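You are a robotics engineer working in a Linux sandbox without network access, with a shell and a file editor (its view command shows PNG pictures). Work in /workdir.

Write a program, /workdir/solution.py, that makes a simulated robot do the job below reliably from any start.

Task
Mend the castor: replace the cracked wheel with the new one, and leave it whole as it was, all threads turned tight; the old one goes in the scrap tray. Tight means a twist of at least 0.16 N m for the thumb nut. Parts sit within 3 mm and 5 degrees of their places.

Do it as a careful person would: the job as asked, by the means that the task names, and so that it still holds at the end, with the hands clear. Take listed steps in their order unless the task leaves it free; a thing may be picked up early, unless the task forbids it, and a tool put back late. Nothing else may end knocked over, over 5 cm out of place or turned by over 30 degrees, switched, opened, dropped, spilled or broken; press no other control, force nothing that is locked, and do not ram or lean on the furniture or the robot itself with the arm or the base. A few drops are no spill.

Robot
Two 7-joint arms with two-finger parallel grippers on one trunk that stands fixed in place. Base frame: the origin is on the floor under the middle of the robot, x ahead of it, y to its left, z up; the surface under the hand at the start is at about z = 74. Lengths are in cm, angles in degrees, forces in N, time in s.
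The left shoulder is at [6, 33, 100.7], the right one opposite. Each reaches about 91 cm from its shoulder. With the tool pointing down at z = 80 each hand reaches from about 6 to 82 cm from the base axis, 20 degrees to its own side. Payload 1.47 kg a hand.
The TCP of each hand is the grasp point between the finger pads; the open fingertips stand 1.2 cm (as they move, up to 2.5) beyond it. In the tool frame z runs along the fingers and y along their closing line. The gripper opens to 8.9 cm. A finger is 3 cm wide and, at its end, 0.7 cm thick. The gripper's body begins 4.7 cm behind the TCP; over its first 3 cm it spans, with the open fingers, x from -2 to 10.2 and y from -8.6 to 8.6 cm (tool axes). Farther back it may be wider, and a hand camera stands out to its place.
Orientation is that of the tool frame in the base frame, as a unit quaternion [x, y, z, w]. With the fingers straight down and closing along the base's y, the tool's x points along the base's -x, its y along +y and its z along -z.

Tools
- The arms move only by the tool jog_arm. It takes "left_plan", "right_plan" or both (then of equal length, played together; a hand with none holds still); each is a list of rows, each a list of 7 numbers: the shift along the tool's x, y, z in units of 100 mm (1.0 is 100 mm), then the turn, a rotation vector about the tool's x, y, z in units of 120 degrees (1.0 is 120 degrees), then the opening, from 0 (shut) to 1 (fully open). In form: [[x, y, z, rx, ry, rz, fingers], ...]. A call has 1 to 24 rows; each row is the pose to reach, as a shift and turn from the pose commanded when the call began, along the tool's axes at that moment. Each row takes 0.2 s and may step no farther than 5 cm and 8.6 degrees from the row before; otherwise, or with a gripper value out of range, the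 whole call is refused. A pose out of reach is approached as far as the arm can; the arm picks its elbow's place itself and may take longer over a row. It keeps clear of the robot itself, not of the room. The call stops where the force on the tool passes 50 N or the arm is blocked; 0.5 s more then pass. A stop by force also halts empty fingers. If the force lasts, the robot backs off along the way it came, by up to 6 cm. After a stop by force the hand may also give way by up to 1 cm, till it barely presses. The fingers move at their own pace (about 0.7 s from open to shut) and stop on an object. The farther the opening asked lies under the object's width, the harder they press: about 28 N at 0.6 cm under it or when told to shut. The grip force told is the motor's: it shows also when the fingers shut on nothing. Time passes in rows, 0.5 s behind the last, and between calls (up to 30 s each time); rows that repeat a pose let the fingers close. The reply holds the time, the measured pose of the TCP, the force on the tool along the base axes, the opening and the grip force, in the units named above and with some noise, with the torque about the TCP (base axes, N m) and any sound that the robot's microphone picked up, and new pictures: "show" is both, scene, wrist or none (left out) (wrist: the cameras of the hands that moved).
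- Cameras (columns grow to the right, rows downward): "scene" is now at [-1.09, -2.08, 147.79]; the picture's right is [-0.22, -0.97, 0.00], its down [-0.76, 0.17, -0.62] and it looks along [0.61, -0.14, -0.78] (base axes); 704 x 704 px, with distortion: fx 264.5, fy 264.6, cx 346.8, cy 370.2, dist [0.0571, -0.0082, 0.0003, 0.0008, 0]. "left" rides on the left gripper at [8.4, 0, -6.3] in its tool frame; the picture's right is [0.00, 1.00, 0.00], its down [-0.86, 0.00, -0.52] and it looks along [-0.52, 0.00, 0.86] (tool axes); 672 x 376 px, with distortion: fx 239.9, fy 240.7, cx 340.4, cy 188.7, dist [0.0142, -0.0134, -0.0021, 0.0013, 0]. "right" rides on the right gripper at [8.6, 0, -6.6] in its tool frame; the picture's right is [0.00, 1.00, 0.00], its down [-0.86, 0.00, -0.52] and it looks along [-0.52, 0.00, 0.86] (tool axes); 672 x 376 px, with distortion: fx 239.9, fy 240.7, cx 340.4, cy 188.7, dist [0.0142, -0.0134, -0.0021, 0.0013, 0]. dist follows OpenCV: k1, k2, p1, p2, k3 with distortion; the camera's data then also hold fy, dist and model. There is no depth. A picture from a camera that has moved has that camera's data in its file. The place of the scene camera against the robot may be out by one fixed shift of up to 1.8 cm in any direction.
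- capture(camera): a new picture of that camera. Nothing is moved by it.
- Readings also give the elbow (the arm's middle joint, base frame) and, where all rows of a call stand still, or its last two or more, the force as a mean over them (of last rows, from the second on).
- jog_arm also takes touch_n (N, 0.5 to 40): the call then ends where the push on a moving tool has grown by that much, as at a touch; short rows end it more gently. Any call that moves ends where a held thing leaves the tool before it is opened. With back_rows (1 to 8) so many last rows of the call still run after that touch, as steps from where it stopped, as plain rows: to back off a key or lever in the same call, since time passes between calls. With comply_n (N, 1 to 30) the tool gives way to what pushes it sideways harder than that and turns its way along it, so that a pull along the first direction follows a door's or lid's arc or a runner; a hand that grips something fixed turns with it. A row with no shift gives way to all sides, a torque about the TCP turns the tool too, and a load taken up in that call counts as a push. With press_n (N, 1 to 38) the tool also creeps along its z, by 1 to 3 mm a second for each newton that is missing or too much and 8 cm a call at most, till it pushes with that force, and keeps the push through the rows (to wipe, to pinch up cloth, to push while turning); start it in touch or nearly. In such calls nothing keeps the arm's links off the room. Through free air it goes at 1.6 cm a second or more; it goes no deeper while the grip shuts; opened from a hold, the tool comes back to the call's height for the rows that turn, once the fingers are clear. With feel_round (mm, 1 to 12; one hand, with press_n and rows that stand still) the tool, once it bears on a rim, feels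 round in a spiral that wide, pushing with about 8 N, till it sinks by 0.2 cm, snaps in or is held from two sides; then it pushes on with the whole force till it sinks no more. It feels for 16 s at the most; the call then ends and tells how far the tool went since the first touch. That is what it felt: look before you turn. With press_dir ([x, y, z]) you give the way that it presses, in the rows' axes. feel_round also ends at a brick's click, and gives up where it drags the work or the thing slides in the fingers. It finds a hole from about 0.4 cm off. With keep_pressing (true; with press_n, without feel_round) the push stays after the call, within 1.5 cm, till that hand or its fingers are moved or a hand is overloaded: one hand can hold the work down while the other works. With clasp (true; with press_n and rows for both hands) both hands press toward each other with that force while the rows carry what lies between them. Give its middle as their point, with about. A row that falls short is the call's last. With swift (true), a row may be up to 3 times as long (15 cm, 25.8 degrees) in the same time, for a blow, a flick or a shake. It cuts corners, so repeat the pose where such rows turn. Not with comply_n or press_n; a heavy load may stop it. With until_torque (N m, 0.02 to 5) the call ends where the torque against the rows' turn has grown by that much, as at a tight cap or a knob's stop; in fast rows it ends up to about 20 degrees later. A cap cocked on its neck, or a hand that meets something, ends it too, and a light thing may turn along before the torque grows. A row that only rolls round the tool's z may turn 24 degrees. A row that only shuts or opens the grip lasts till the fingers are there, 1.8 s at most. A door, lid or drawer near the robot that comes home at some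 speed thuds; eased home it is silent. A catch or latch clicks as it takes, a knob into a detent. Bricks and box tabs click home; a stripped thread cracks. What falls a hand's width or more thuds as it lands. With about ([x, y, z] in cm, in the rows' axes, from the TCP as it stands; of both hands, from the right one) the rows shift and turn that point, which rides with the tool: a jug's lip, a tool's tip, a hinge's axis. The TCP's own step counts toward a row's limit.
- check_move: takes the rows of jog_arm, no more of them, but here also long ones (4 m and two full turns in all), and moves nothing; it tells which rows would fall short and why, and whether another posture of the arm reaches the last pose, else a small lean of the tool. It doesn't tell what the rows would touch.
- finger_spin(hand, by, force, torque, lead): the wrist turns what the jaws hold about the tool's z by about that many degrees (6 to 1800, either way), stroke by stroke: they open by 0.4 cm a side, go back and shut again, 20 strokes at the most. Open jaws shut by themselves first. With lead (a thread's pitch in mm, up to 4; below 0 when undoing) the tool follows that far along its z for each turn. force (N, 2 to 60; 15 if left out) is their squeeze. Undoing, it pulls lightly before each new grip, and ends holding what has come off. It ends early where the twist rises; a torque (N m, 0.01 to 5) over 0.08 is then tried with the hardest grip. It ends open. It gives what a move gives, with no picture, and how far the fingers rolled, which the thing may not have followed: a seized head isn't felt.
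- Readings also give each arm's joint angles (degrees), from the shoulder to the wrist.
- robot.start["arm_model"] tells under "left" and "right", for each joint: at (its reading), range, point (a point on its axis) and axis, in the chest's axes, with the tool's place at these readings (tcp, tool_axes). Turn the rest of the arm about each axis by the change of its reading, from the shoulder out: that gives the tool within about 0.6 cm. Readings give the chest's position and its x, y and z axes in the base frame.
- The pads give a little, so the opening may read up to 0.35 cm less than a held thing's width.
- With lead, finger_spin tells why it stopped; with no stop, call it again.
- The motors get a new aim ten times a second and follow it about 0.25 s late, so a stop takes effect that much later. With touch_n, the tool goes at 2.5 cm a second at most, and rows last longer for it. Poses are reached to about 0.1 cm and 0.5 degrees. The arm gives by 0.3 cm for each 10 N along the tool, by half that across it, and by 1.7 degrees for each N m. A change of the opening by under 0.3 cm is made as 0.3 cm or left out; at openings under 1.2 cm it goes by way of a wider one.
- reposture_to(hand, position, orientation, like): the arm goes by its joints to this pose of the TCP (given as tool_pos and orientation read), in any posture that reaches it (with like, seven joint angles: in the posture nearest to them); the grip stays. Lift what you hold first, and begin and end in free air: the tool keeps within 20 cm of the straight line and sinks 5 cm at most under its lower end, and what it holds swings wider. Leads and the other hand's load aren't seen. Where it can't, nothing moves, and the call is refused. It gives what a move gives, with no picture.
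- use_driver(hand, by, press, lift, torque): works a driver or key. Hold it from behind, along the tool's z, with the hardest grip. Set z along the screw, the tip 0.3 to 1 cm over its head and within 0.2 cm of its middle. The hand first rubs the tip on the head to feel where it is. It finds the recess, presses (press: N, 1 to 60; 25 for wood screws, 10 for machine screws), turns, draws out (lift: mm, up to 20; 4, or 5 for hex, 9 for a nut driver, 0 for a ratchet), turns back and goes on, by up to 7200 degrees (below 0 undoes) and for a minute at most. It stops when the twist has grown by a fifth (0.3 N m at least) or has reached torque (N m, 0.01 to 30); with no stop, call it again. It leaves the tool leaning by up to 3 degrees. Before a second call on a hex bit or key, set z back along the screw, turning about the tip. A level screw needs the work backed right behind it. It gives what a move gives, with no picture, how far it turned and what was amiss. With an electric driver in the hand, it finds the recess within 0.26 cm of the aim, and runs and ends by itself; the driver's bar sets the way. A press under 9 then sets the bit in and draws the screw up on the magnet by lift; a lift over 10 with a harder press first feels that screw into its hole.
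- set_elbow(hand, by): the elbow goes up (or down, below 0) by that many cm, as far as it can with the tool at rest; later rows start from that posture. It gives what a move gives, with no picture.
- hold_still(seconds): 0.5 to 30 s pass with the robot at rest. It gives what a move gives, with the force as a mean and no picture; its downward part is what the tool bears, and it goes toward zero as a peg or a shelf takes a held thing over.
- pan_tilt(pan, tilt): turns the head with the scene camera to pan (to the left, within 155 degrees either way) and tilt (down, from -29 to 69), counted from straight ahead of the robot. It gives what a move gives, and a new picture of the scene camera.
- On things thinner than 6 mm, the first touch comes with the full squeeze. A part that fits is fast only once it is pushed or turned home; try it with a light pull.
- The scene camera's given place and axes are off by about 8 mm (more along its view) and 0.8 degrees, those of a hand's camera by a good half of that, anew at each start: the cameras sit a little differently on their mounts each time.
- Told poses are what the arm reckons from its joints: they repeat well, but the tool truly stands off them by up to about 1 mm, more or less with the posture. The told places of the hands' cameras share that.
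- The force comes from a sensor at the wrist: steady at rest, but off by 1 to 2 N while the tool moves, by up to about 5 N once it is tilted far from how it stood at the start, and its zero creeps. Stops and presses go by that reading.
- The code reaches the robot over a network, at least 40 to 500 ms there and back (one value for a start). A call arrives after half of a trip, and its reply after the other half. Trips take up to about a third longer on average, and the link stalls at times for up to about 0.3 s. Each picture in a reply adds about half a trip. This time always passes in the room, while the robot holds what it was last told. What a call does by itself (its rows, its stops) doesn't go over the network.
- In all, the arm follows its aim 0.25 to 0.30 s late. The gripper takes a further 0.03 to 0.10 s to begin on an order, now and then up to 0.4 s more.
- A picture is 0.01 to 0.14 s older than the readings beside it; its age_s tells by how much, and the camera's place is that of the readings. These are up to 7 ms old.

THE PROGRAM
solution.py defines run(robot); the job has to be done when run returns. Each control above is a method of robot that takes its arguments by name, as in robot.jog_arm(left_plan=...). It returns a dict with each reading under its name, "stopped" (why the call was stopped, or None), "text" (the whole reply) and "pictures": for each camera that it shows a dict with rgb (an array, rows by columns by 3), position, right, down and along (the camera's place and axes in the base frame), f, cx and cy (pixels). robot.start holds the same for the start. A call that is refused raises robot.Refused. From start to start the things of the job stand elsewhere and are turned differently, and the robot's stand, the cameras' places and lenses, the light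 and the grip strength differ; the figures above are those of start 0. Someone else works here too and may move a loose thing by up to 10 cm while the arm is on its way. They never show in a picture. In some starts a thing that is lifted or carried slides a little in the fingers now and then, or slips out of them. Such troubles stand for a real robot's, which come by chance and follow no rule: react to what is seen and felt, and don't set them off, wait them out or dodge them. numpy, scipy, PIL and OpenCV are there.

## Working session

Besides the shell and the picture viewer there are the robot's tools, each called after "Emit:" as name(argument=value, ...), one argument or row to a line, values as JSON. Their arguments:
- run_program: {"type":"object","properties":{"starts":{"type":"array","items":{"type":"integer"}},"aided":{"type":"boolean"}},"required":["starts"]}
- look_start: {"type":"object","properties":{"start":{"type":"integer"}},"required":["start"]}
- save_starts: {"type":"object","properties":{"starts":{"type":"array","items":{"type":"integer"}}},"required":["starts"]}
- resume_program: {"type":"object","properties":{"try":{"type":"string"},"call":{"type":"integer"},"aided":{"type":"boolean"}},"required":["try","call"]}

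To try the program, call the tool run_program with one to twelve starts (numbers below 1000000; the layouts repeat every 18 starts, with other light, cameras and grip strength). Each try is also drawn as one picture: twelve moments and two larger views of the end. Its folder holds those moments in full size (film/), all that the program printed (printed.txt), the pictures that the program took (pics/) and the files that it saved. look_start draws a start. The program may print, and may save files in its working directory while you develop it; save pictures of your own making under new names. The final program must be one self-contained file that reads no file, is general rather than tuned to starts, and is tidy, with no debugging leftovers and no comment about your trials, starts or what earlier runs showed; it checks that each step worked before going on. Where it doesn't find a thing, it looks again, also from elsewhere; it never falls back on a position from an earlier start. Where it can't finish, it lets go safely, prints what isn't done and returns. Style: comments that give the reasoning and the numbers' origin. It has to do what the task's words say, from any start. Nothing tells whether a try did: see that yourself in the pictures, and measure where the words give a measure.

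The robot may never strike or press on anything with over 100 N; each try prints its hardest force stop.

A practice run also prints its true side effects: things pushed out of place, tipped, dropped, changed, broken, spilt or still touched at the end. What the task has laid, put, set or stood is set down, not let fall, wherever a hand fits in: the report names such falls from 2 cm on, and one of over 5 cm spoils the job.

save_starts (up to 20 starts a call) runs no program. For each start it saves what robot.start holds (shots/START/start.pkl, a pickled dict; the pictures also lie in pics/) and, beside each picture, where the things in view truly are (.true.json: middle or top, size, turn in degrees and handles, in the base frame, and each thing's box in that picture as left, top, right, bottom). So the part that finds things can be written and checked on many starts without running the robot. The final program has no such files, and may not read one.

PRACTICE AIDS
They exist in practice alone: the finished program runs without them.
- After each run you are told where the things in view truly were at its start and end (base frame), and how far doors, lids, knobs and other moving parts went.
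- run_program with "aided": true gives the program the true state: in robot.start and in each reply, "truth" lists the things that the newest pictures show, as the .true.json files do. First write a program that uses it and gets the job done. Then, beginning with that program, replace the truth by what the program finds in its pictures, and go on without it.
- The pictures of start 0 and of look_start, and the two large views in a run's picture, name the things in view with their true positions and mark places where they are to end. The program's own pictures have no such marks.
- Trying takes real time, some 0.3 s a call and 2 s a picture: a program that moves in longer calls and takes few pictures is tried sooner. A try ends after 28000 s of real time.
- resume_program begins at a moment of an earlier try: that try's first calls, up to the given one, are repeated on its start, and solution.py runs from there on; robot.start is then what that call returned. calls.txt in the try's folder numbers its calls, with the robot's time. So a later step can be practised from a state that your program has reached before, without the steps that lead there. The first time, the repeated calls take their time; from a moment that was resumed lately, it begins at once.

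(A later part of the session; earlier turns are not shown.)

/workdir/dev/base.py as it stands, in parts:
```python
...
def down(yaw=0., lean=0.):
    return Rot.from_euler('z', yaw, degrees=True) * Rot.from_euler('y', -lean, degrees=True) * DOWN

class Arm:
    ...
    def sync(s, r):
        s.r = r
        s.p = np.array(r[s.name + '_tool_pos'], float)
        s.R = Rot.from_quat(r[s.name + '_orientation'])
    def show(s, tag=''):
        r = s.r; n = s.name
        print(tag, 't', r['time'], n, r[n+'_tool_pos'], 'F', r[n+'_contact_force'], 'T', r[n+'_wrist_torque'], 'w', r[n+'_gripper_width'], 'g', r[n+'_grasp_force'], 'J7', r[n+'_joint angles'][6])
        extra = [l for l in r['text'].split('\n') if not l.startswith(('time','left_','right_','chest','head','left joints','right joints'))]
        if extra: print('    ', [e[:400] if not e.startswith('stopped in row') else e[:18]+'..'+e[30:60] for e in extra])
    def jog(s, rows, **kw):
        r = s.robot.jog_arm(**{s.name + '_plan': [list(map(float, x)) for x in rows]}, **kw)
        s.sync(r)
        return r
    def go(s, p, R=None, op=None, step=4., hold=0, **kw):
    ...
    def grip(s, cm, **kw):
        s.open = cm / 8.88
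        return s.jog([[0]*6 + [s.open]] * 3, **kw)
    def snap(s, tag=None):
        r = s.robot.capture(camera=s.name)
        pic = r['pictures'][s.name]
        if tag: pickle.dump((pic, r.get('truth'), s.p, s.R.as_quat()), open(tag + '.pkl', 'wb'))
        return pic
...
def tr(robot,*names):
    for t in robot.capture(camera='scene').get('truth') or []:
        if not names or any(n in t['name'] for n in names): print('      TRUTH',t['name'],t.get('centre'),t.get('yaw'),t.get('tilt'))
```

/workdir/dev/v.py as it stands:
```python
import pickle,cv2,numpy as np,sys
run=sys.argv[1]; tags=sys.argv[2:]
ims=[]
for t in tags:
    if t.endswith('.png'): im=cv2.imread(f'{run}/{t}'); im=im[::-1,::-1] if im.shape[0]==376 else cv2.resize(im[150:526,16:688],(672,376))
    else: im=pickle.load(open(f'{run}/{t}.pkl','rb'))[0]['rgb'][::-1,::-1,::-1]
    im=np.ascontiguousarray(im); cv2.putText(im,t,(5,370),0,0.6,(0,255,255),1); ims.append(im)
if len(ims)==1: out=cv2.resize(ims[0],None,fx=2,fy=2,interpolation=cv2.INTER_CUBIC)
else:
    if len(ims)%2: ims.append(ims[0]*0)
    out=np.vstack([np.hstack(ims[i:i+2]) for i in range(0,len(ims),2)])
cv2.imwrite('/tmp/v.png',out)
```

```bash
cd /workdir; cat > dev/e8.py <<'E'
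SH={'left':np.array([6,33.]),'right':np.array([6,-33.])}; SIDE={'left':1,'right':-1}
def az(a,p): d=np.array(p[:2])-SH[a.name]; return np.degrees(np.arctan2(d[1],d[0]))
def hd(a,p,dl=40,lean=0): return down(az(a,p)+SIDE[a.name]*dl,lean)
def run(robot):
    T={t['name']:np.array(t.get('centre',t.get('top'))) for t in robot.start['truth']}
    L, R = Arm(robot, 'left'), Arm(robot, 'right')
    def J(a): print('   J',a.name,a.r[a.name+'_joint angles'],a.r[a.name+'_elbow'])
    for a in (L,R):
        s=SIDE[a.name]; p=[30,s*55,106]
        a.go(p,hd(a,p)); a.show('park'); J(a)
        try:
            a.sync(robot.reposture_to(hand=a.name,position=p,orientation=list(hd(a,p).as_quat()),like=[-42,-30,0,125,0,80,-140])); a.show('repost'); J(a)
        except robot.Refused as e: print('refused',e)
    r=robot.pan_tilt(pan=0,tilt=50); pickle.dump((r['pictures']['scene'],r.get('truth')),open('scene.pkl','wb'))
    T.update({t['name']:np.array(t.get('centre',t.get('top'))) for t in r['truth']})
    c=T['cracked wheel']; W,H=(L,R) if c[1]>0 else (R,L)
    def views(a,c,tag):
        top=c[2]+1.9
        for k,(dl,h) in enumerate([(30,12),(30,8),(90,9),(150,9),(210,9),(40,9)]):
            a.go([c[0],c[1],top+h],hd(a,c,dl),hold=2); a.show(tag); J(a); a.snap(f'{tag}{k}')
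        u=np.array([np.cos(np.radians(az(a,c)+SIDE[a.name]*30)),np.sin(np.radians(az(a,c)+SIDE[a.name]*30)),0])
        a.go(np.array([c[0],c[1],top+9])-8*u,hd(a,c,30,30),hold=2); a.show(tag); J(a); a.snap(f'{tag}6')
    views(W,c,'castor')
    # cap off and on
    o=hd(W,c)
    W.go([c[0],c[1],92],o,op=3.7/8.88); W.go([c[0],c[1],88.2],o,hold=2); W.snap('capgrip0'); W.grip(1.4); W.show('grip'); W.snap('capgrip1')
    W.go([c[0],c[1],90.5],o,step=0.2,hold=2); W.show('off'); W.snap('capoff')
    for off in [(0,0),(0.25,0.1)]:
        W.go([c[0]+off[0],c[1]+off[1],90.0],o,hold=2)
        W.go([c[0]+off[0],c[1]+off[1],87.6],o,step=0.1,touch_n=3); W.show('touch'); tr(robot,'cap')
        W.jog([[0]*6+[W.open]]*3, press_n=20, feel_round=4); W.show('feel'); tr(robot,'cap')
        if off[0]==0: W.go([W.p[0],W.p[1],90.5],o,step=0.2,hold=2); W.show('off')
    W.grip(3.7); W.go([c[0],c[1],92],o); W.grip(0.0)
    W.go([c[0],c[1],89],o,step=0.15,touch_n=3); W.show('captop'); tr(robot,'cap')
    W.go([c[0],c[1],93],o,op=1)
    p=[30,SIDE[W.name]*55,106]; W.go([45,SIDE[W.name]*20,100],hd(W,[45,SIDE[W.name]*20])); W.go(p,hd(W,p)); J(W)
    n=T['new wheel']; L.go([n[0]-10,n[1],100],hd(L,n)); views(L,n,'new')
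    p=[30,55,106]; L.go([45,30,100],hd(L,[45,30])); L.go(p,hd(L,p)); J(L)
    t=T['scrap tray']
    for k,(dx,z) in enumerate([(-12,100),(-3,90),(-1,85)]):
        R.go([t[0]+dx,t[1],z],hd(R,t),hold=2); R.show('tray'); J(R); R.snap(f'tray{k}')
    R.go([45,-30,100],hd(R,[45,-30])); tr(robot)
E
cat dev/base.py dev/e8.py > solution.py
```

```text
(no output)
```

Emit:
run_program(
  starts=[0,2,11,16],
  aided=true,
)

```text
start 0: the program ran to its end; ended at 113 s after 70 calls; force stops 0; side effects: none; picture: runs/009_start0/film.png
truly, at the start (base frame, cm): new wheel middle [47.6, 14.4, 75.9], turned -88.0 degrees; brass collar middle [66.0, -5.0, 83.1], turned -90.0 degrees; thumb nut middle [66.0, -5.0, 84.4], turned -90.0 degrees; axle cap middle [66.0, -5.0, 86.5], turned -90.0 degrees; cracked wheel middle [66.0, -5.0, 80.7], turned -90.0 degrees; scrap tray top [65.8, -37.2, 74.4], turned -71.0 degrees
truly, at the end (base frame, cm): new wheel middle [47.6, 14.4, 75.9], turned -88.0 degrees; brass collar middle [66.0, -5.0, 83.1], turned -90.0 degrees; thumb nut middle [66.0, -5.0, 84.4], turned -90.0 degrees; axle cap middle [66.0, -5.0, 86.5], turned -89.0 degrees; cracked wheel middle [66.0, -5.0, 80.7], turned -90.0 degrees; scrap tray top [65.8, -37.2, 74.4], turned -71.0 degrees; scrap tray middle [65.8, -37.2, 75.5], turned -71.0 degrees
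 right [66.03, -5.02, 89.86] F [-0.2, -0.5, 0.9] T [0.06, 0.0, 0.02] w 0.0 g 22.5 J7 -130.5
     ['stopped in row 17 ..: the force on the tool change']
      TRUTH axle cap [66.0, -5.0, 86.5] -89.0 0
   J right [-38.5, -29.8, -3.0, 129.3, -1.7, 80.6, -138.3] [-2.0, -27.01, 128.71]
new t 82.7 left [47.59, 14.32, 89.85] F [0.2, 0.2, -0.2] T [-0.01, 0.02, -0.01] w 8.88 g 0.1 J7 -148.6
   J left [-9.9, 2.6, 34.4, 126.3, -1.9, 51.6, -148.6] [12.1, 31.11, 129.8]
new t 84.2 left [47.58, 14.43, 85.83] F [0.1, 0.0, 0.0] T [0.0, 0.02, -0.01] w 8.88 g 0.0 J7 -145.9
   J left [-9.3, 7.2, 33.8, 129.0, -5.7, 45.1, -145.9] [14.38, 31.41, 129.2]
new t 86.9 left [47.66, 14.41, 86.85] F [0.3, 0.0, -0.2] T [0.0, 0.05, 0.0] w 8.88 g 0.1 J7 -87.1
   J left [-5.0, 5.7, 29.3, 128.5, -3.8, 46.4, -87.1] [13.6, 31.12, 129.42]
new t 89.6 left [47.64, 14.4, 86.74] F [0.2, 0.3, 0.0] T [-0.03, 0.03, 0.0] w 8.88 g 0.0 J7 -27.6
   J left [-1.0, 5.6, 25.4, 128.5, -3.4, 46.4, -27.6] [13.61, 30.91, 129.41]
new t 92.3 left [47.57, 14.43, 86.77] F [0.1, 0.0, -0.1] T [-0.01, 0.02, 0.01] w 8.88 g 0.1 J7 32.4
   J left [2.7, 5.4, 21.6, 128.5, -2.7, 46.6, 32.4] [13.5, 30.69, 129.4]
new t 97.8 left [47.59, 14.38, 86.82] F [0.1, 0.1, -0.5] T [-0.01, 0.03, 0.01] w 8.88 g 0.1 J7 -137.8
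   J left [-5.4, 5.9, 29.7, 128.3, -3.3, 46.8, -137.8] [13.7, 31.1, 129.41]
new t 99.7 left [39.64, 13.65, 86.73] F [0.3, 0.1, -0.1] T [0.01, 0.03, -0.02] w 8.88 g 0.0 J7 -119.0
   J left [-9.1, -23.3, 46.8, 161.8, -17.6, 13.1, -119.0] [-1.59, 27.89, 128.99]
   J left [-27.0, -30.5, -11.5, 129.1, -6.0, 81.1, -133.7] [-3.79, 29.2, 128.49]
tray t 107.2 right [53.87, -37.16, 99.98] F [0.2, -0.1, -0.1] T [0.01, 0.01, 0.0] w 8.88 g 0.0 J7 -140.3
   J right [-18.4, 1.1, 13.7, 110.2, -0.6, 68.9, -140.3] [11.8, -33.6, 129.89]
tray t 109.1 right [62.84, -37.17, 90.03] F [0.0, -0.1, -0.2] T [0.01, -0.02, 0.01] w 8.88 g 0.1 J7 -135.8
   J right [-18.2, 23.2, 16.3, 98.6, -7.1, 59.1, -135.8] [21.8, -36.7, 125.58]
tray t 110.6 right [64.75, -37.13, 84.97] F [-0.2, -0.2, 0.1] T [0.03, -0.03, 0.01] w 8.88 g 0.1 J7 -134.4
   J right [-16.9, 30.5, 15.3, 96.3, -9.2, 54.4, -134.4] [24.81, -37.29, 123.4]
      TRUTH new wheel [47.6, 14.4, 75.9] -88.0 0
      TRUTH brass collar [66.0, -5.0, 83.1] -90.0 0
      TRUTH thumb nut [66.0, -5.0, 84.4] -90.0 0
      TRUTH axle cap [66.0, -5.0, 86.5] -89.0 0
      TRUTH cracked wheel [66.0, -5.0, 80.7] -90.0 0
      TRUTH scrap tray None -71.0 None
      TRUTH scrap tray [65.8, -37.2, 75.5] -71.0 0

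start 2: the program ran to its end; ended at 116 s after 70 calls; force stops 0; side effects: none; picture: runs/009_start2/film.png
truly, at the start (base frame, cm): new wheel middle [62.3, 24.0, 75.9], turned -29.0 degrees; brass collar middle [61.0, -10.0, 83.1], turned -90.0 degrees; thumb nut middle [61.0, -10.0, 84.4], turned -90.0 degrees; axle cap middle [61.0, -10.0, 86.5], turned -90.0 degrees; cracked wheel middle [61.0, -10.0, 80.7], turned -90.0 degrees; scrap tray top [50.3, -43.8, 74.4], turned -85.0 degrees
truly, at the end (base frame, cm): axle spacer middle [61.0, -10.0, 78.2], turned -90.0 degrees; new wheel middle [62.3, 24.0, 75.9], turned -29.0 degrees; brass collar middle [61.0, -10.0, 83.1], turned -90.0 degrees; thumb nut middle [61.0, -10.0, 84.4], turned -90.0 degrees; axle cap middle [61.0, -10.0, 86.5], turned -89.0 degrees; cracked wheel middle [61.0, -10.0, 80.7], turned -90.0 degrees; scrap tray top [50.3, -43.8, 74.4], turned -85.0 degrees; scrap tray middle [50.3, -43.8, 75.5], turned -85.0 degrees
 [61.0, -10.0, 86.5] -89.0 0
captop t 74.2 right [61.03, -10.01, 89.84] F [-0.2, 0.3, 0.3] T [0.0, 0.01, 0.01] w 0.0 g 22.6 J7 -130.5
     ['stopped in row 18 ..: the force on the tool change']
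      TRUTH axle cap [61.0, -10.0, 86.5] -89.0 0
   J right [-36.7, -30.7, -4.6, 129.9, -2.2, 80.3, -137.6] [-2.7, -27.1, 128.59]
new t 85.9 left [62.25, 24.0, 89.75] F [0.2, 0.1, -0.2] T [-0.02, 0.03, 0.01] w 8.88 g 0.1 J7 -142.6
   J left [-10.6, 24.3, 23.0, 98.7, -10.8, 59.2, -142.6] [22.5, 34.0, 125.39]
new t 87.3 left [62.33, 24.06, 85.79] F [-0.1, 0.1, 0.4] T [-0.02, -0.02, 0.01] w 8.88 g 0.0 J7 -142.1
   J left [-10.3, 27.3, 22.3, 101.1, -12.4, 54.0, -142.1] [23.81, 34.2, 124.49]
new t 90.2 left [62.31, 24.02, 86.84] F [0.2, 0.1, -0.1] T [-0.02, 0.03, 0.01] w 8.88 g 0.0 J7 -85.9
   J left [-2.1, 25.3, 12.9, 100.7, -6.5, 54.8, -85.9] [23.21, 32.49, 125.01]
new t 93.0 left [62.27, 23.96, 86.79] F [-0.3, 0.2, -0.3] T [-0.03, -0.04, 0.01] w 8.88 g 0.1 J7 -28.6
   J left [6.2, 24.7, 3.4, 100.9, -1.8, 54.3, -28.6] [22.9, 30.9, 125.11]
new t 95.8 left [62.31, 24.04, 86.84] F [0.0, -0.1, -0.3] T [0.01, 0.01, 0.01] w 8.88 g 0.1 J7 27.7
   J left [14.1, 25.1, -5.9, 100.4, 2.9, 55.0, 27.7] [22.81, 29.3, 125.0]
new t 101.5 left [62.29, 23.97, 86.77] F [0.1, -0.1, 0.1] T [0.01, 0.02, 0.01] w 8.88 g 0.1 J7 -131.8
   J left [-9.8, 26.2, 22.0, 101.0, -12.1, 54.7, -131.8] [23.4, 34.01, 124.82]
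new t 103.5 left [54.83, 21.22, 86.85] F [0.0, 0.2, 0.0] T [-0.01, -0.01, -0.01] w 8.88 g 0.0 J7 -96.3
   J left [0.1, 4.7, 15.6, 136.4, -54.1, 22.8, -96.3] [13.5, 31.6, 129.48]
   J left [-24.1, -31.5, -14.0, 129.4, -7.6, 81.4, -132.1] [-4.49, 29.7, 128.29]
tray t 110.5 right [38.29, -43.83, 99.94] F [0.1, 0.2, 0.1] T [-0.03, 0.02, 0.01] w 8.88 g 0.1 J7 -146.9
   J right [-24.1, -26.3, 4.6, 136.6, 2.3, 69.9, -146.9] [-1.38, -29.21, 129.3]
tray t 112.5 right [47.29, -43.83, 89.99] F [0.2, 0.2, 0.0] T [-0.02, 0.03, 0.01] w 8.88 g 0.0 J7 -141.2
   J right [-22.1, -3.4, 7.4, 132.5, 0.4, 50.6, -141.2] [9.48, -33.71, 130.31]
tray t 114.2 right [49.34, -43.82, 85.05] F [0.1, 0.1, 0.1] T [-0.02, 0.02, 0.01] w 8.88 g 0.1 J7 -139.8
   J right [-21.6, 5.5, 7.5, 131.2, -0.7, 43.5, -139.8] [13.69, -35.3, 129.4]
      TRUTH new wheel [62.3, 24.0, 75.9] -29.0 0
      TRUTH thumb nut [61.0, -10.0, 84.4] -90.0 0
      TRUTH axle cap [61.0, -10.0, 86.5] -89.0 0
      TRUTH cracked wheel [61.0, -10.0, 80.7] -90.0 0
      TRUTH scrap tray None -85.0 None
      TRUTH scrap tray [50.3, -43.8, 75.5] -85.0 0

start 11: the program ran to its end; ended at 117 s after 70 calls; force stops 0; side effects: none; picture: runs/009_start11/film.png
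truly, at the start (base frame, cm): new wheel middle [66.2, 28.2, 75.9], turned 14.0 degrees; brass collar middle [71.0, 10.0, 83.1], turned -90.0 degrees; thumb nut middle [71.0, 10.0, 84.4], turned -90.0 degrees; axle cap middle [71.0, 10.0, 86.5], turned -90.0 degrees; cracked wheel middle [71.0, 10.0, 80.7], turned -90.0 degrees; scrap tray top [59.5, -24.1, 74.4], turned -78.0 degrees; scrap tray middle [59.5, -24.1, 75.5], turned -78.0 degrees
truly, at the end (base frame, cm): new wheel middle [66.2, 28.2, 75.9], turned 14.0 degrees; brass collar middle [71.0, 10.0, 83.1], turned -90.0 degrees; thumb nut middle [71.0, 10.0, 84.4], turned -90.0 degrees; axle cap middle [71.0, 10.0, 86.5], turned -90.0 degrees; cracked wheel middle [71.0, 10.0, 80.7], turned -90.0 degrees; scrap tray top [59.5, -24.1, 74.4], turned -78.0 degrees; scrap tray middle [59.5, -24.1, 75.5], turned -78.0 degrees
] -90.0 2
captop t 75.5 left [70.97, 10.04, 89.87] F [0.4, 0.4, 0.6] T [-0.05, 0.07, 0.0] w 0.0 g 22.4 J7 -132.2
     ['stopped in row 18 .. the force on the tool changed']
      TRUTH axle cap [71.0, 10.0, 86.5] -90.0 0
   J left [-38.3, -30.3, -3.6, 129.6, -1.5, 80.6, -138.4] [-2.2, 26.9, 128.6]
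new t 88.0 left [66.19, 28.12, 89.82] F [-0.1, -0.1, 0.2] T [0.01, -0.01, 0.0] w 8.84 g 0.0 J7 -142.5
   J left [-11.1, 30.8, 20.2, 88.4, -11.9, 63.0, -142.5] [25.2, 34.9, 123.4]
new t 89.5 left [66.2, 28.23, 85.74] F [0.4, 0.5, 0.3] T [-0.07, 0.07, 0.0] w 8.84 g 0.2 J7 -142.2
   J left [-11.3, 33.4, 19.8, 91.3, -12.7, 57.5, -142.2] [26.18, 35.19, 122.41]
new t 92.2 left [66.19, 28.21, 86.82] F [0.1, -0.3, -0.1] T [0.04, 0.02, 0.0] w 8.84 g 0.0 J7 -86.8
   J left [-3.3, 31.6, 9.7, 90.6, -5.7, 58.4, -86.8] [25.79, 33.29, 123.02]
new t 94.9 left [66.2, 28.22, 86.81] F [0.2, 0.1, 0.7] T [-0.02, 0.03, 0.0] w 8.84 g 0.0 J7 -30.2
   J left [4.8, 31.2, -0.4, 90.8, 0.5, 58.1, -30.2] [25.6, 31.39, 123.11]
new t 97.6 left [66.23, 28.17, 86.83] F [0.6, -0.1, 0.0] T [0.02, 0.1, 0.0] w 8.84 g 0.1 J7 26.0
   J left [13.1, 31.7, -10.5, 90.5, 6.4, 58.5, 26.0] [25.52, 29.5, 122.91]
new t 103.1 left [66.18, 28.18, 86.8] F [0.2, 0.0, -0.2] T [0.0, 0.04, 0.0] w 8.84 g 0.1 J7 -132.0
   J left [-11.2, 32.5, 19.9, 90.9, -12.7, 58.7, -132.0] [25.9, 35.11, 122.81]
new t 105.0 left [59.01, 24.78, 86.76] F [0.6, 0.0, -0.6] T [0.05, 0.03, 0.0] w 8.84 g 0.0 J7 -98.2
   J left [0.8, 10.3, 10.4, 129.4, -52.5, 24.2, -98.2] [16.31, 31.91, 128.61]
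   J left [-25.1, -31.2, -13.4, 129.5, -7.0, 80.9, -132.8] [-4.3, 29.5, 128.4]
tray t 111.8 right [47.51, -24.1, 100.07] F [0.4, 0.0, 0.1] T [0.0, 0.06, 0.0] w 8.88 g 0.0 J7 -141.2
   J right [-12.5, -10.8, 22.8, 122.0, 4.7, 67.9, -141.2] [5.69, -30.88, 130.39]
tray t 113.8 right [56.49, -24.21, 89.9] F [0.1, -0.2, -0.3] T [0.04, 0.02, 0.0] w 8.88 g 0.1 J7 -134.7
   J right [-11.3, 13.1, 22.7, 113.4, -6.5, 54.6, -134.7] [17.49, -33.2, 128.1]
tray t 115.3 right [58.55, -24.11, 85.1] F [0.2, 0.0, 0.0] T [0.0, 0.03, 0.0] w 8.88 g 0.1 J7 -132.1
   J right [-12.8, 21.4, 24.3, 111.5, -11.3, 49.3, -132.1] [21.2, -34.3, 126.2]
      TRUTH new wheel [66.2, 28.2, 75.9] 14.0 0
      TRUTH brass collar [71.0, 10.0, 83.1] -90.0 0
      TRUTH thumb nut [71.0, 10.0, 84.4] -90.0 0
      TRUTH axle cap [71.0, 10.0, 86.5] -90.0 0
      TRUTH cracked wheel [71.0, 10.0, 80.7] -90.0 0
      TRUTH scrap tray None -78.0 None
      TRUTH scrap tray [59.5, -24.1, 75.5] -78.0 0

start 16: the program ran to its end; ended at 146 s after 70 calls; force stops 0; side effects: none; picture: runs/009_start16/film.png
truly, at the start (base frame, cm): new wheel middle [58.0, 24.5, 75.9], turned -115.0 degrees; brass collar middle [66.0, 5.0, 83.1], turned -90.0 degrees; thumb nut middle [66.0, 5.0, 84.4], turned -90.0 degrees; axle cap middle [66.0, 5.0, 86.5], turned -90.0 degrees; cracked wheel middle [66.0, 5.0, 80.7], turned -90.0 degrees; scrap tray top [76.5, -25.6, 74.4], turned -117.0 degrees
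truly, at the end (base frame, cm): new wheel middle [58.0, 24.5, 75.9], turned -115.0 degrees; brass collar middle [66.0, 5.0, 83.1], turned -90.0 degrees; thumb nut middle [66.0, 5.0, 84.4], turned -90.0 degrees; axle cap middle [67.2, 5.5, 86.2], turned -79.0 degrees; cracked wheel middle [66.0, 5.0, 80.7], turned -90.0 degrees; scrap tray top [76.5, -25.6, 74.4], turned -117.0 degrees; scrap tray middle [76.5, -25.6, 75.5], turned -117.0 degrees
, 89.64] F [-0.1, 0.2, 0.7] T [-0.01, -0.01, -0.01] w 0.0 g 21.6 J7 -130.2
     ['stopped in row 18 .. the force on the tool changed']
      TRUTH axle cap [67.4, 5.3, 86.2] -75.0 90
   J left [-37.9, -30.1, -3.5, 129.4, -1.9, 80.9, -137.8] [-2.21, 27.0, 128.7]
new t 106.3 left [57.93, 24.47, 89.88] F [-0.2, 0.3, 0.1] T [-0.05, -0.02, 0.0] w 8.88 g 0.0 J7 -144.5
   J left [-12.0, 15.8, 23.1, 110.0, -7.3, 55.7, -144.5] [18.81, 33.6, 127.6]
new t 108.5 left [58.03, 24.51, 85.76] F [-0.2, 0.4, 0.4] T [-0.07, -0.04, -0.01] w 8.88 g 0.1 J7 -143.3
   J left [-11.2, 19.5, 22.3, 112.4, -10.0, 50.0, -143.3] [20.49, 33.82, 126.68]
new t 111.9 left [58.04, 24.5, 86.87] F [-0.1, 0.3, 0.4] T [-0.04, -0.02, 0.0] w 8.88 g 0.0 J7 -86.4
   J left [-4.0, 17.7, 14.3, 112.0, -5.3, 51.0, -86.4] [19.81, 32.72, 127.1]
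new t 115.2 left [57.93, 24.56, 86.78] F [-0.4, 0.0, 0.5] T [-0.01, -0.06, 0.0] w 8.88 g 0.1 J7 -28.9
   J left [3.1, 17.1, 6.5, 112.5, -2.1, 50.4, -28.9] [19.5, 31.7, 127.19]
new t 118.7 left [58.05, 24.52, 86.76] F [-0.4, 0.2, 0.2] T [-0.02, -0.06, -0.01] w 8.88 g 0.0 J7 30.0
   J left [10.5, 17.2, -1.3, 112.1, 0.4, 50.6, 30.0] [19.5, 30.59, 127.12]
new t 124.9 left [58.02, 24.48, 86.78] F [-0.5, 0.3, 0.3] T [-0.04, -0.07, -0.01] w 8.88 g 0.1 J7 -133.8
   J left [-10.4, 18.4, 21.4, 111.9, -9.1, 51.3, -133.8] [20.0, 33.62, 126.99]
new t 127.5 left [50.51, 21.62, 86.87] F [0.6, -0.9, -0.5] T [0.11, 0.02, 0.08] w 8.88 g 0.1 J7 -96.2
   J left [-4.4, -2.8, 20.8, 144.9, -51.7, 21.0, -96.2] [9.59, 31.42, 130.22]
   J left [-23.4, -31.5, -14.5, 129.6, -7.5, 81.1, -132.0] [-4.6, 29.8, 128.29]
tray t 137.7 right [64.39, -25.55, 100.21] F [-0.1, 0.2, 0.4] T [-0.05, -0.02, 0.03] w 8.88 g 0.0 J7 -133.6
   J right [-9.2, 23.9, 21.3, 81.4, -8.5, 76.2, -133.6] [22.4, -33.71, 125.47]
tray t 140.3 right [73.49, -25.6, 89.99] F [0.0, 0.0, 0.3] T [-0.02, 0.0, 0.01] w 8.88 g 0.1 J7 -132.9
   J right [-4.9, 49.2, 20.7, 57.9, -15.9, 75.2, -132.9] [31.49, -33.29, 116.09]
tray t 142.6 right [75.49, -25.6, 85.03] F [0.0, 0.1, 0.0] T [-0.03, 0.0, 0.01] w 8.88 g 0.1 J7 -133.5
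   J right [-2.7, 58.1, 19.3, 50.0, -17.1, 74.3, -133.5] [33.49, -32.61, 112.0]
      TRUTH new wheel [58.0, 24.5, 75.9] -115.0 0
      TRUTH brass collar [66.0, 5.0, 83.1] -90.0 0
      TRUTH thumb nut [66.0, 5.0, 84.4] -90.0 0
      TRUTH axle cap [67.2, 5.5, 86.2] -79.0 86
      TRUTH cracked wheel [66.0, 5.0, 80.7] -90.0 0
      TRUTH scrap tray None -117.0 None
      TRUTH scrap tray [76.5, -25.6, 75.5] -117.0 0
```

```bash
cd /workdir; ls runs; cat runs/*_start11/printed.txt | cut -c1-200
```

```text
002_start0
003_start0
004_start0
005_start0
006_start0
007_start0
008_start0
009_start0
009_start11
009_start16
009_start2
park t 2.9 left [29.91, 55.01, 106.02] F [0.0, 0.0, 0.6] T [0.0, 0.0, 0.0] w 8.88 g 0.1 J7 -106.7
   J left [23.9, -48.6, -43.6, 127.0, -31.2, 92.3, -106.7] [-10.29, 44.19, 122.89]
repost t 5.0 left [30.04, 55.04, 105.96] F [0.2, 0.1, -0.3] T [-0.01, 0.03, 0.01] w 8.88 g 0.0 J7 -138.6
   J left [-39.1, -29.9, -2.6, 129.5, -1.4, 80.5, -138.6] [-2.0, 26.81, 128.69]
park t 7.9 right [29.96, -55.05, 105.96] F [0.1, 0.4, 0.3] T [-0.06, 0.01, 0.0] w 8.88 g 0.1 J7 -110.3
   J right [18.6, -45.3, -41.6, 127.6, -28.0, 89.6, -110.3] [-10.0, -42.1, 124.12]
repost t 9.8 right [30.04, -54.99, 106.01] F [0.2, 0.0, 0.2] T [-0.02, 0.03, -0.01] w 8.88 g 0.0 J7 -138.8
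   J right [-39.3, -30.0, -2.5, 129.5, -1.1, 80.5, -138.8] [-1.99, -26.8, 128.7]
castor t 15.2 left [70.98, 9.94, 94.78] F [0.0, -0.2, 0.3] T [0.04, 0.01, 0.0] w 8.88 g 0.1 J7 -143.0
   J left [9.6, 55.0, 26.4, 40.6, -21.4, 87.4, -143.0] [31.91, 26.21, 113.71]
castor t 16.8 left [71.01, 10.09, 90.59] F [-0.1, 0.1, 0.2] T [-0.01, -0.01, 0.0] w 8.88 g 0.0 J7 -141.7
   J left [7.4, 54.2, 26.5, 49.5, -21.5, 80.2, -141.7] [32.0, 27.29, 113.99]
castor t 19.5 left [71.04, 9.94, 91.59] F [0.1, -0.1, -0.1] T [0.01, 0.02, 0.0] w 8.88 g 0.1 J7 -85.0
   J left [11.9, 53.2, 17.3, 47.4, -14.0, 81.0, -85.0] [31.61, 26.0, 114.21]
castor t 22.2 left [70.99, 9.99, 91.6] F [-0.2, 0.1, -0.2] T [-0.02, -0.02, 0.0] w 8.88 g 0.1 J7 -27.6
   J left [15.8, 52.4, 8.1, 47.6, -6.4, 80.5, -27.6] [31.2, 25.1, 114.5]
castor t 24.9 left [71.03, 10.06, 91.61] F [0.6, 0.3, 0.0] T [-0.04, 0.09, 0.0] w 8.88 g 0.1 J7 29.7
   J left [20.0, 51.6, -1.3, 48.7, 1.0, 79.6, 29.7] [30.68, 24.11, 114.81]
castor t 30.4 left [70.95, 9.99, 91.55] F [-0.2, -0.3, -0.2] T [0.05, -0.01, 0.0] w 8.88 g 0.1 J7 -132.4
   J left [8.8, 53.8, 24.4, 48.0, -20.1, 81.5, -132.4] [31.78, 26.81, 114.18]
castor t 32.4 left [63.15, 8.56, 91.68] F [0.1, 0.2, -0.6] T [0.03, -0.04, -0.02] w 8.88 g 0.0 J7 -110.1
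   J left [8.6, 19.7, 19.9, 109.4, -44.7, 35.0, -110.1] [20.09, 29.1, 126.59]
grip t 38.8 left [71.06, 10.0, 88.15] F [0.3, -0.1, 0.5] T [-0.03, 0.02, -0.03] w 2.08 g 16.7 J7 -131.8
off t 42.3 left [70.96, 10.04, 90.49] F [0.1, 0.2, -0.1] T [-0.03, 0.02, 0.0] w 2.08 g 16.3 J7 -132.7
     ['heard: pop']
touch t 48.4 left [71.01, 10.03, 88.28] F [0.0, 0.4, 0.6] T [-0.04, 0.03, 0.0] w 2.08 g 16.9 J7 -132.3
     ['stopped in row 21 .. the force on the tool changed']
      TRUTH axle cap [71.0, 10.0, 86.6] -90.0 0
feel t 54.1 left [71.04, 10.03, 88.13] F [0.7, 0.5, 0.7] T [-0.09, 0.06, 0.01] w 2.08 g 16.4 J7 -132.0
     ['the left tool went since the first touch: [-0.03, 0.03, -0.14]', 'heard: snap', 'stopped in row 3 (..it sank and bears again, or is']
      TRUTH axle cap [71.0, 10.0, 86.5] -91.0 0
off t 57.7 left [71.05, 10.04, 90.44] F [0.7, 0.2, 0.5] T [-0.04, 0.11, 0.0] w 2.08 g 16.3 J7 -132.5
     ['heard: pop']
touch t 62.2 left [71.24, 10.04, 89.11] F [0.0, -0.2, 0.7] T [0.0, 0.11, 0.0] w 2.08 g 16.8 J7 -132.9
     ['stopped in row 14 .. the force on the tool changed']
      TRUTH axle cap [71.2, 10.0, 87.4] -91.0 1
feel t 65.7 left [71.09, 10.04, 88.13] F [-1.0, 0.4, 1.8] T [0.0, 0.1, 0.01] w 2.08 g 16.9 J7 -132.1
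     ['the left tool went since the first touch: [-0.2, 0.0, -0.96]', 'heard: snap', 'stopped in row 3 (..it sank and bears again, or is']
      TRUTH axle cap [71.0, 10.0, 86.5] -90.0 2
captop t 75.5 left [70.97, 10.04, 89.87] F [0.4, 0.4, 0.6] T [-0.05, 0.07, 0.0] w 0.0 g 22.4 J7 -132.2
     ['stopped in row 18 .. the force on the tool changed']
      TRUTH axle cap [71.0, 10.0, 86.5] -90.0 0
   J left [-38.3, -30.3, -3.6, 129.6, -1.5, 80.6, -138.4] [-2.2, 26.9, 128.6]
new t 88.0 left [66.19, 28.12, 89.82] F [-0.1, -0.1, 0.2] T [0.01, -0.01, 0.0] w 8.84 g 0.0 J7 -142.5
   J left [-11.1, 30.8, 20.2, 88.4, -11.9, 63.0, -142.5] [25.2, 34.9, 123.4]
new t 89.5 left [66.2, 28.23, 85.74] F [0.4, 0.5, 0.3] T [-0.07, 0.07, 0.0] w 8.84 g 0.2 J7 -142.2
   J left [-11.3, 33.4, 19.8, 91.3, -12.7, 57.5, -142.2] [26.18, 35.19, 122.41]
new t 92.2 left [66.19, 28.21, 86.82] F [0.1, -0.3, -0.1] T [0.04, 0.02, 0.0] w 8.84 g 0.0 J7 -86.8
   J left [-3.3, 31.6, 9.7, 90.6, -5.7, 58.4, -86.8] [25.79, 33.29, 123.02]
new t 94.9 left [66.2, 28.22, 86.81] F [0.2, 0.1, 0.7] T [-0.02, 0.03, 0.0] w 8.84 g 0.0 J7 -30.2
   J left [4.8, 31.2, -0.4, 90.8, 0.5, 58.1, -30.2] [25.6, 31.39, 123.11]
new t 97.6 left [66.23, 28.17, 86.83] F [0.6, -0.1, 0.0] T [0.02, 0.1, 0.0] w 8.84 g 0.1 J7 26.0
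   J left [13.1, 31.7, -10.5, 90.5, 6.4, 58.5, 26.0] [25.52, 29.5, 122.91]
new t 103.1 left [66.18, 28.18, 86.8] F [0.2, 0.0, -0.2] T [0.0, 0.04, 0.0] w 8.84 g 0.1 J7 -132.0
   J left [-11.2, 32.5, 19.9, 90.9, -12.7, 58.7, -132.0] [25.9, 35.11, 122.81]
new t 105.0 left [59.01, 24.78, 86.76] F [0.6, 0.0, -0.6] T [0.05, 0.03, 0.0] w 8.84 g 0.0 J7 -98.2
   J left [0.8, 10.3, 10.4, 129.4, -52.5, 24.2, -98.2] [16.31, 31.91, 128.61]
   J left [-25.1, -31.2, -13.4, 129.5, -7.0, 80.9, -132.8] [-4.3, 29.5, 128.4]
tray t 111.8 right [47.51, -24.1, 100.07] F [0.4, 0.0, 0.1] T [0.0, 0.06, 0.0] w 8.88 g 0.0 J7 -141.2
   J right [-12.5, -10.8, 22.8, 122.0, 4.7, 67.9, -141.2] [5.69, -30.88, 130.39]
tray t 113.8 right [56.49, -24.21, 89.9] F [0.1, -0.2, -0.3] T [0.04, 0.02, 0.0] w 8.88 g 0.1 J7 -134.7
   J right [-11.3, 13.1, 22.7, 113.4, -6.5, 54.6, -134.7] [17.49, -33.2, 128.1]
tray t 115.3 right [58.55, -24.11, 85.1] F [0.2, 0.0, 0.0] T [0.0, 0.03, 0.0] w 8.88 g 0.1 J7 -132.1
   J right [-12.8, 21.4, 24.3, 111.5, -11.3, 49.3, -132.1] [21.2, -34.3, 126.2]
      TRUTH new wheel [66.2, 28.2, 75.9] 14.0 0
      TRUTH brass collar [71.0, 10.0, 83.1] -90.0 0
      TRUTH thumb nut [71.0, 10.0, 84.4] -90.0 0
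      TRUTH axle cap [71.0, 10.0, 86.5] -90.0 0
      TRUTH cracked wheel [71.0, 10.0, 80.7] -90.0 0
      TRUTH scrap tray None -78.0 None
      TRUTH scrap tray [59.5, -24.1, 75.5] -78.0 0
```

```bash
cd /workdir; grep -v '   J ' runs/009_start16/printed.txt | sed -n 12,32p | cut -c1-220; python3 dev/v.py runs/009_start16 capgrip1 capoff castor3 castor6
```

```text
grip t 45.2 left [66.01, 4.99, 88.33] F [0.5, -2.3, 0.4] T [-0.11, -0.09, 0.02] w 2.04 g 16.4 J7 -130.4
off t 49.2 left [66.02, 5.11, 90.47] F [-0.3, -0.2, 0.3] T [0.02, -0.06, -0.01] w 2.04 g 16.4 J7 -130.3
     ['heard: pop']
touch t 55.7 left [66.01, 4.97, 88.42] F [-0.3, 0.4, 0.8] T [-0.05, -0.04, 0.0] w 2.04 g 16.6 J7 -130.3
     ['stopped in row 18 .. the force on the tool changed']
      TRUTH axle cap [66.0, 5.0, 86.6] -90.0 0
feel t 64.0 left [66.09, 5.01, 88.05] F [-0.5, 0.4, 2.0] T [-0.06, -0.02, 0.02] w 2.04 g 16.6 J7 -130.0
     ['the left tool went since the first touch: [0.02, 0.06, -0.37]', 'heard: snap', 'stopped in row 3 (..it sank and bears again, or is']
      TRUTH axle cap [66.0, 5.0, 86.5] -90.0 0
off t 68.4 left [65.88, 4.94, 89.01] F [3.8, -3.4, -18.1] T [-0.07, -0.15, -0.01] w 2.07 g 16.9 J7 -130.4
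touch t 74.5 left [66.39, 5.17, 90.03] F [-0.5, 0.1, 1.0] T [-0.02, -0.02, 0.0] w 2.07 g 16.7 J7 -130.6
     ['stopped in row 19 .. the force on the tool changed']
      TRUTH axle cap [66.6, 5.2, 87.5] -90.0 2
feel t 82.1 left [67.13, 5.37, 88.06] F [-0.4, -0.1, 1.2] T [0.01, -0.02, 0.01] w 2.07 g 15.8 J7 -130.4
     ['the left tool went since the first touch: [0.73, 0.19, -1.94]', 'stopped in row 3 (..it sank and bears again, or is']
      TRUTH axle cap [67.3, 5.4, 86.2] -75.0 89
captop t 92.0 left [66.1, 5.02, 89.64] F [-0.1, 0.2, 0.7] T [-0.01, -0.01, -0.01] w 0.0 g 21.6 J7 -130.2
     ['stopped in row 18 .. the force on the tool changed']
      TRUTH axle cap [67.4, 5.3, 86.2] -75.0 90
new t 106.3 left [57.93, 24.47, 89.88] F [-0.2, 0.3, 0.1] T [-0.05, -0.02, 0.0] w 8.88 g 0.0 J7 -144.5
new t 108.5 left [58.03, 24.51, 85.76] F [-0.2, 0.4, 0.4] T [-0.07, -0.04, -0.01] w 8.88 g 0.1 J7 -143.3
```

View /tmp/v.png

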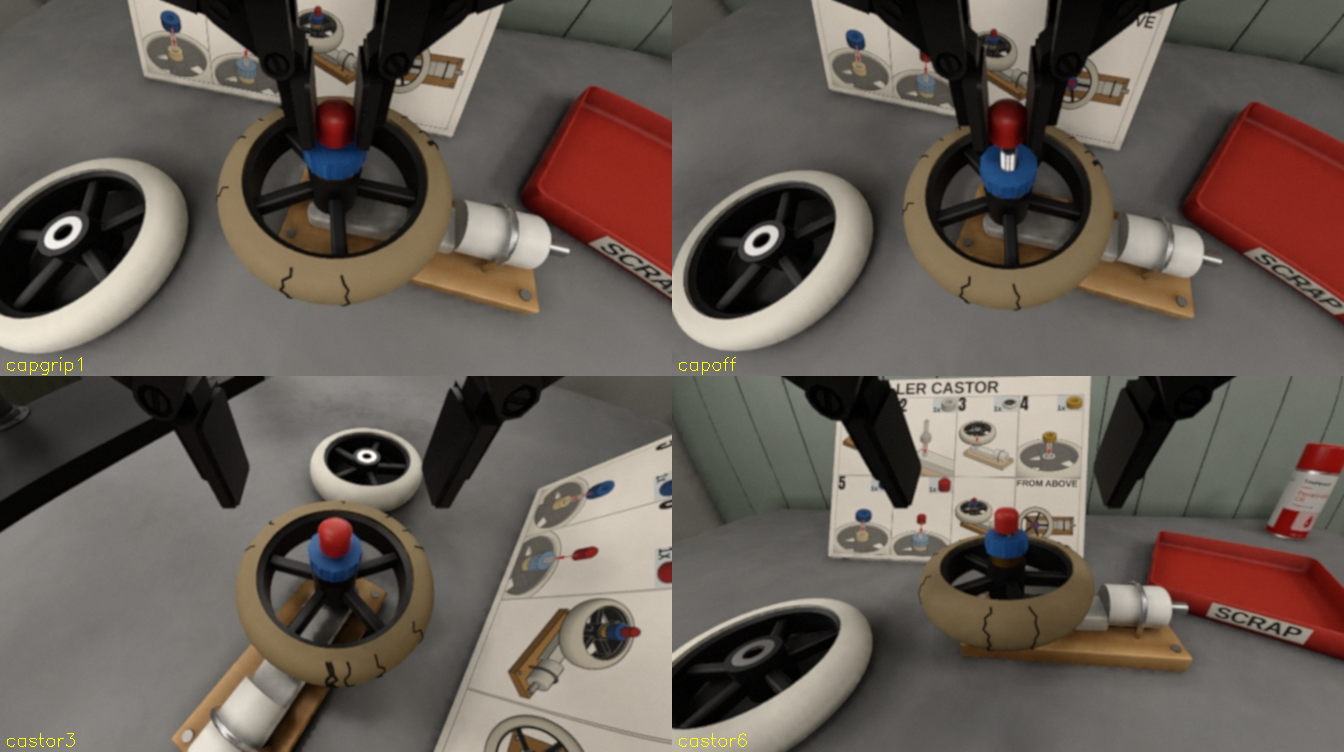

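```bash
cd /workdir; python3 - <<'E'
import pickle,cv2,numpy as np
def crop(f,x0,y0,w,h,s):
    im=pickle.load(open(f,'rb'))[0]['rgb'][::-1,::-1,::-1]
    return cv2.resize(np.ascontiguousarray(im[y0:y0+h,x0:x0+w]),None,fx=s,fy=s,interpolation=cv2.INTER_CUBIC)
a=np.hstack([crop('runs/009_start11/new1.pkl',235,100,220,220,3),crop('runs/009_start11/castor1.pkl',220,105,220,220,3)])
b=np.hstack([crop('runs/005_start0/d.pkl',310,85,55,55,6)[:330,:330],crop('runs/005_start0/e.pkl',295,90,82,82,4)[:328,:328].repeat(1,0)[np.r_[0:328,327,327]][:,np.r_[0:328,327,327]],crop('runs/004_start0/s5.pkl',280,75,110,110,3),crop('runs/004_start0/a.pkl',295,85,82,82,4)[np.r_[0:328,327,327]][:,np.r_[0:328,327,327]]])
cv2.imwrite('/tmp/v.png',np.vstack([a,b]))
E
```

```text
(no output)
```

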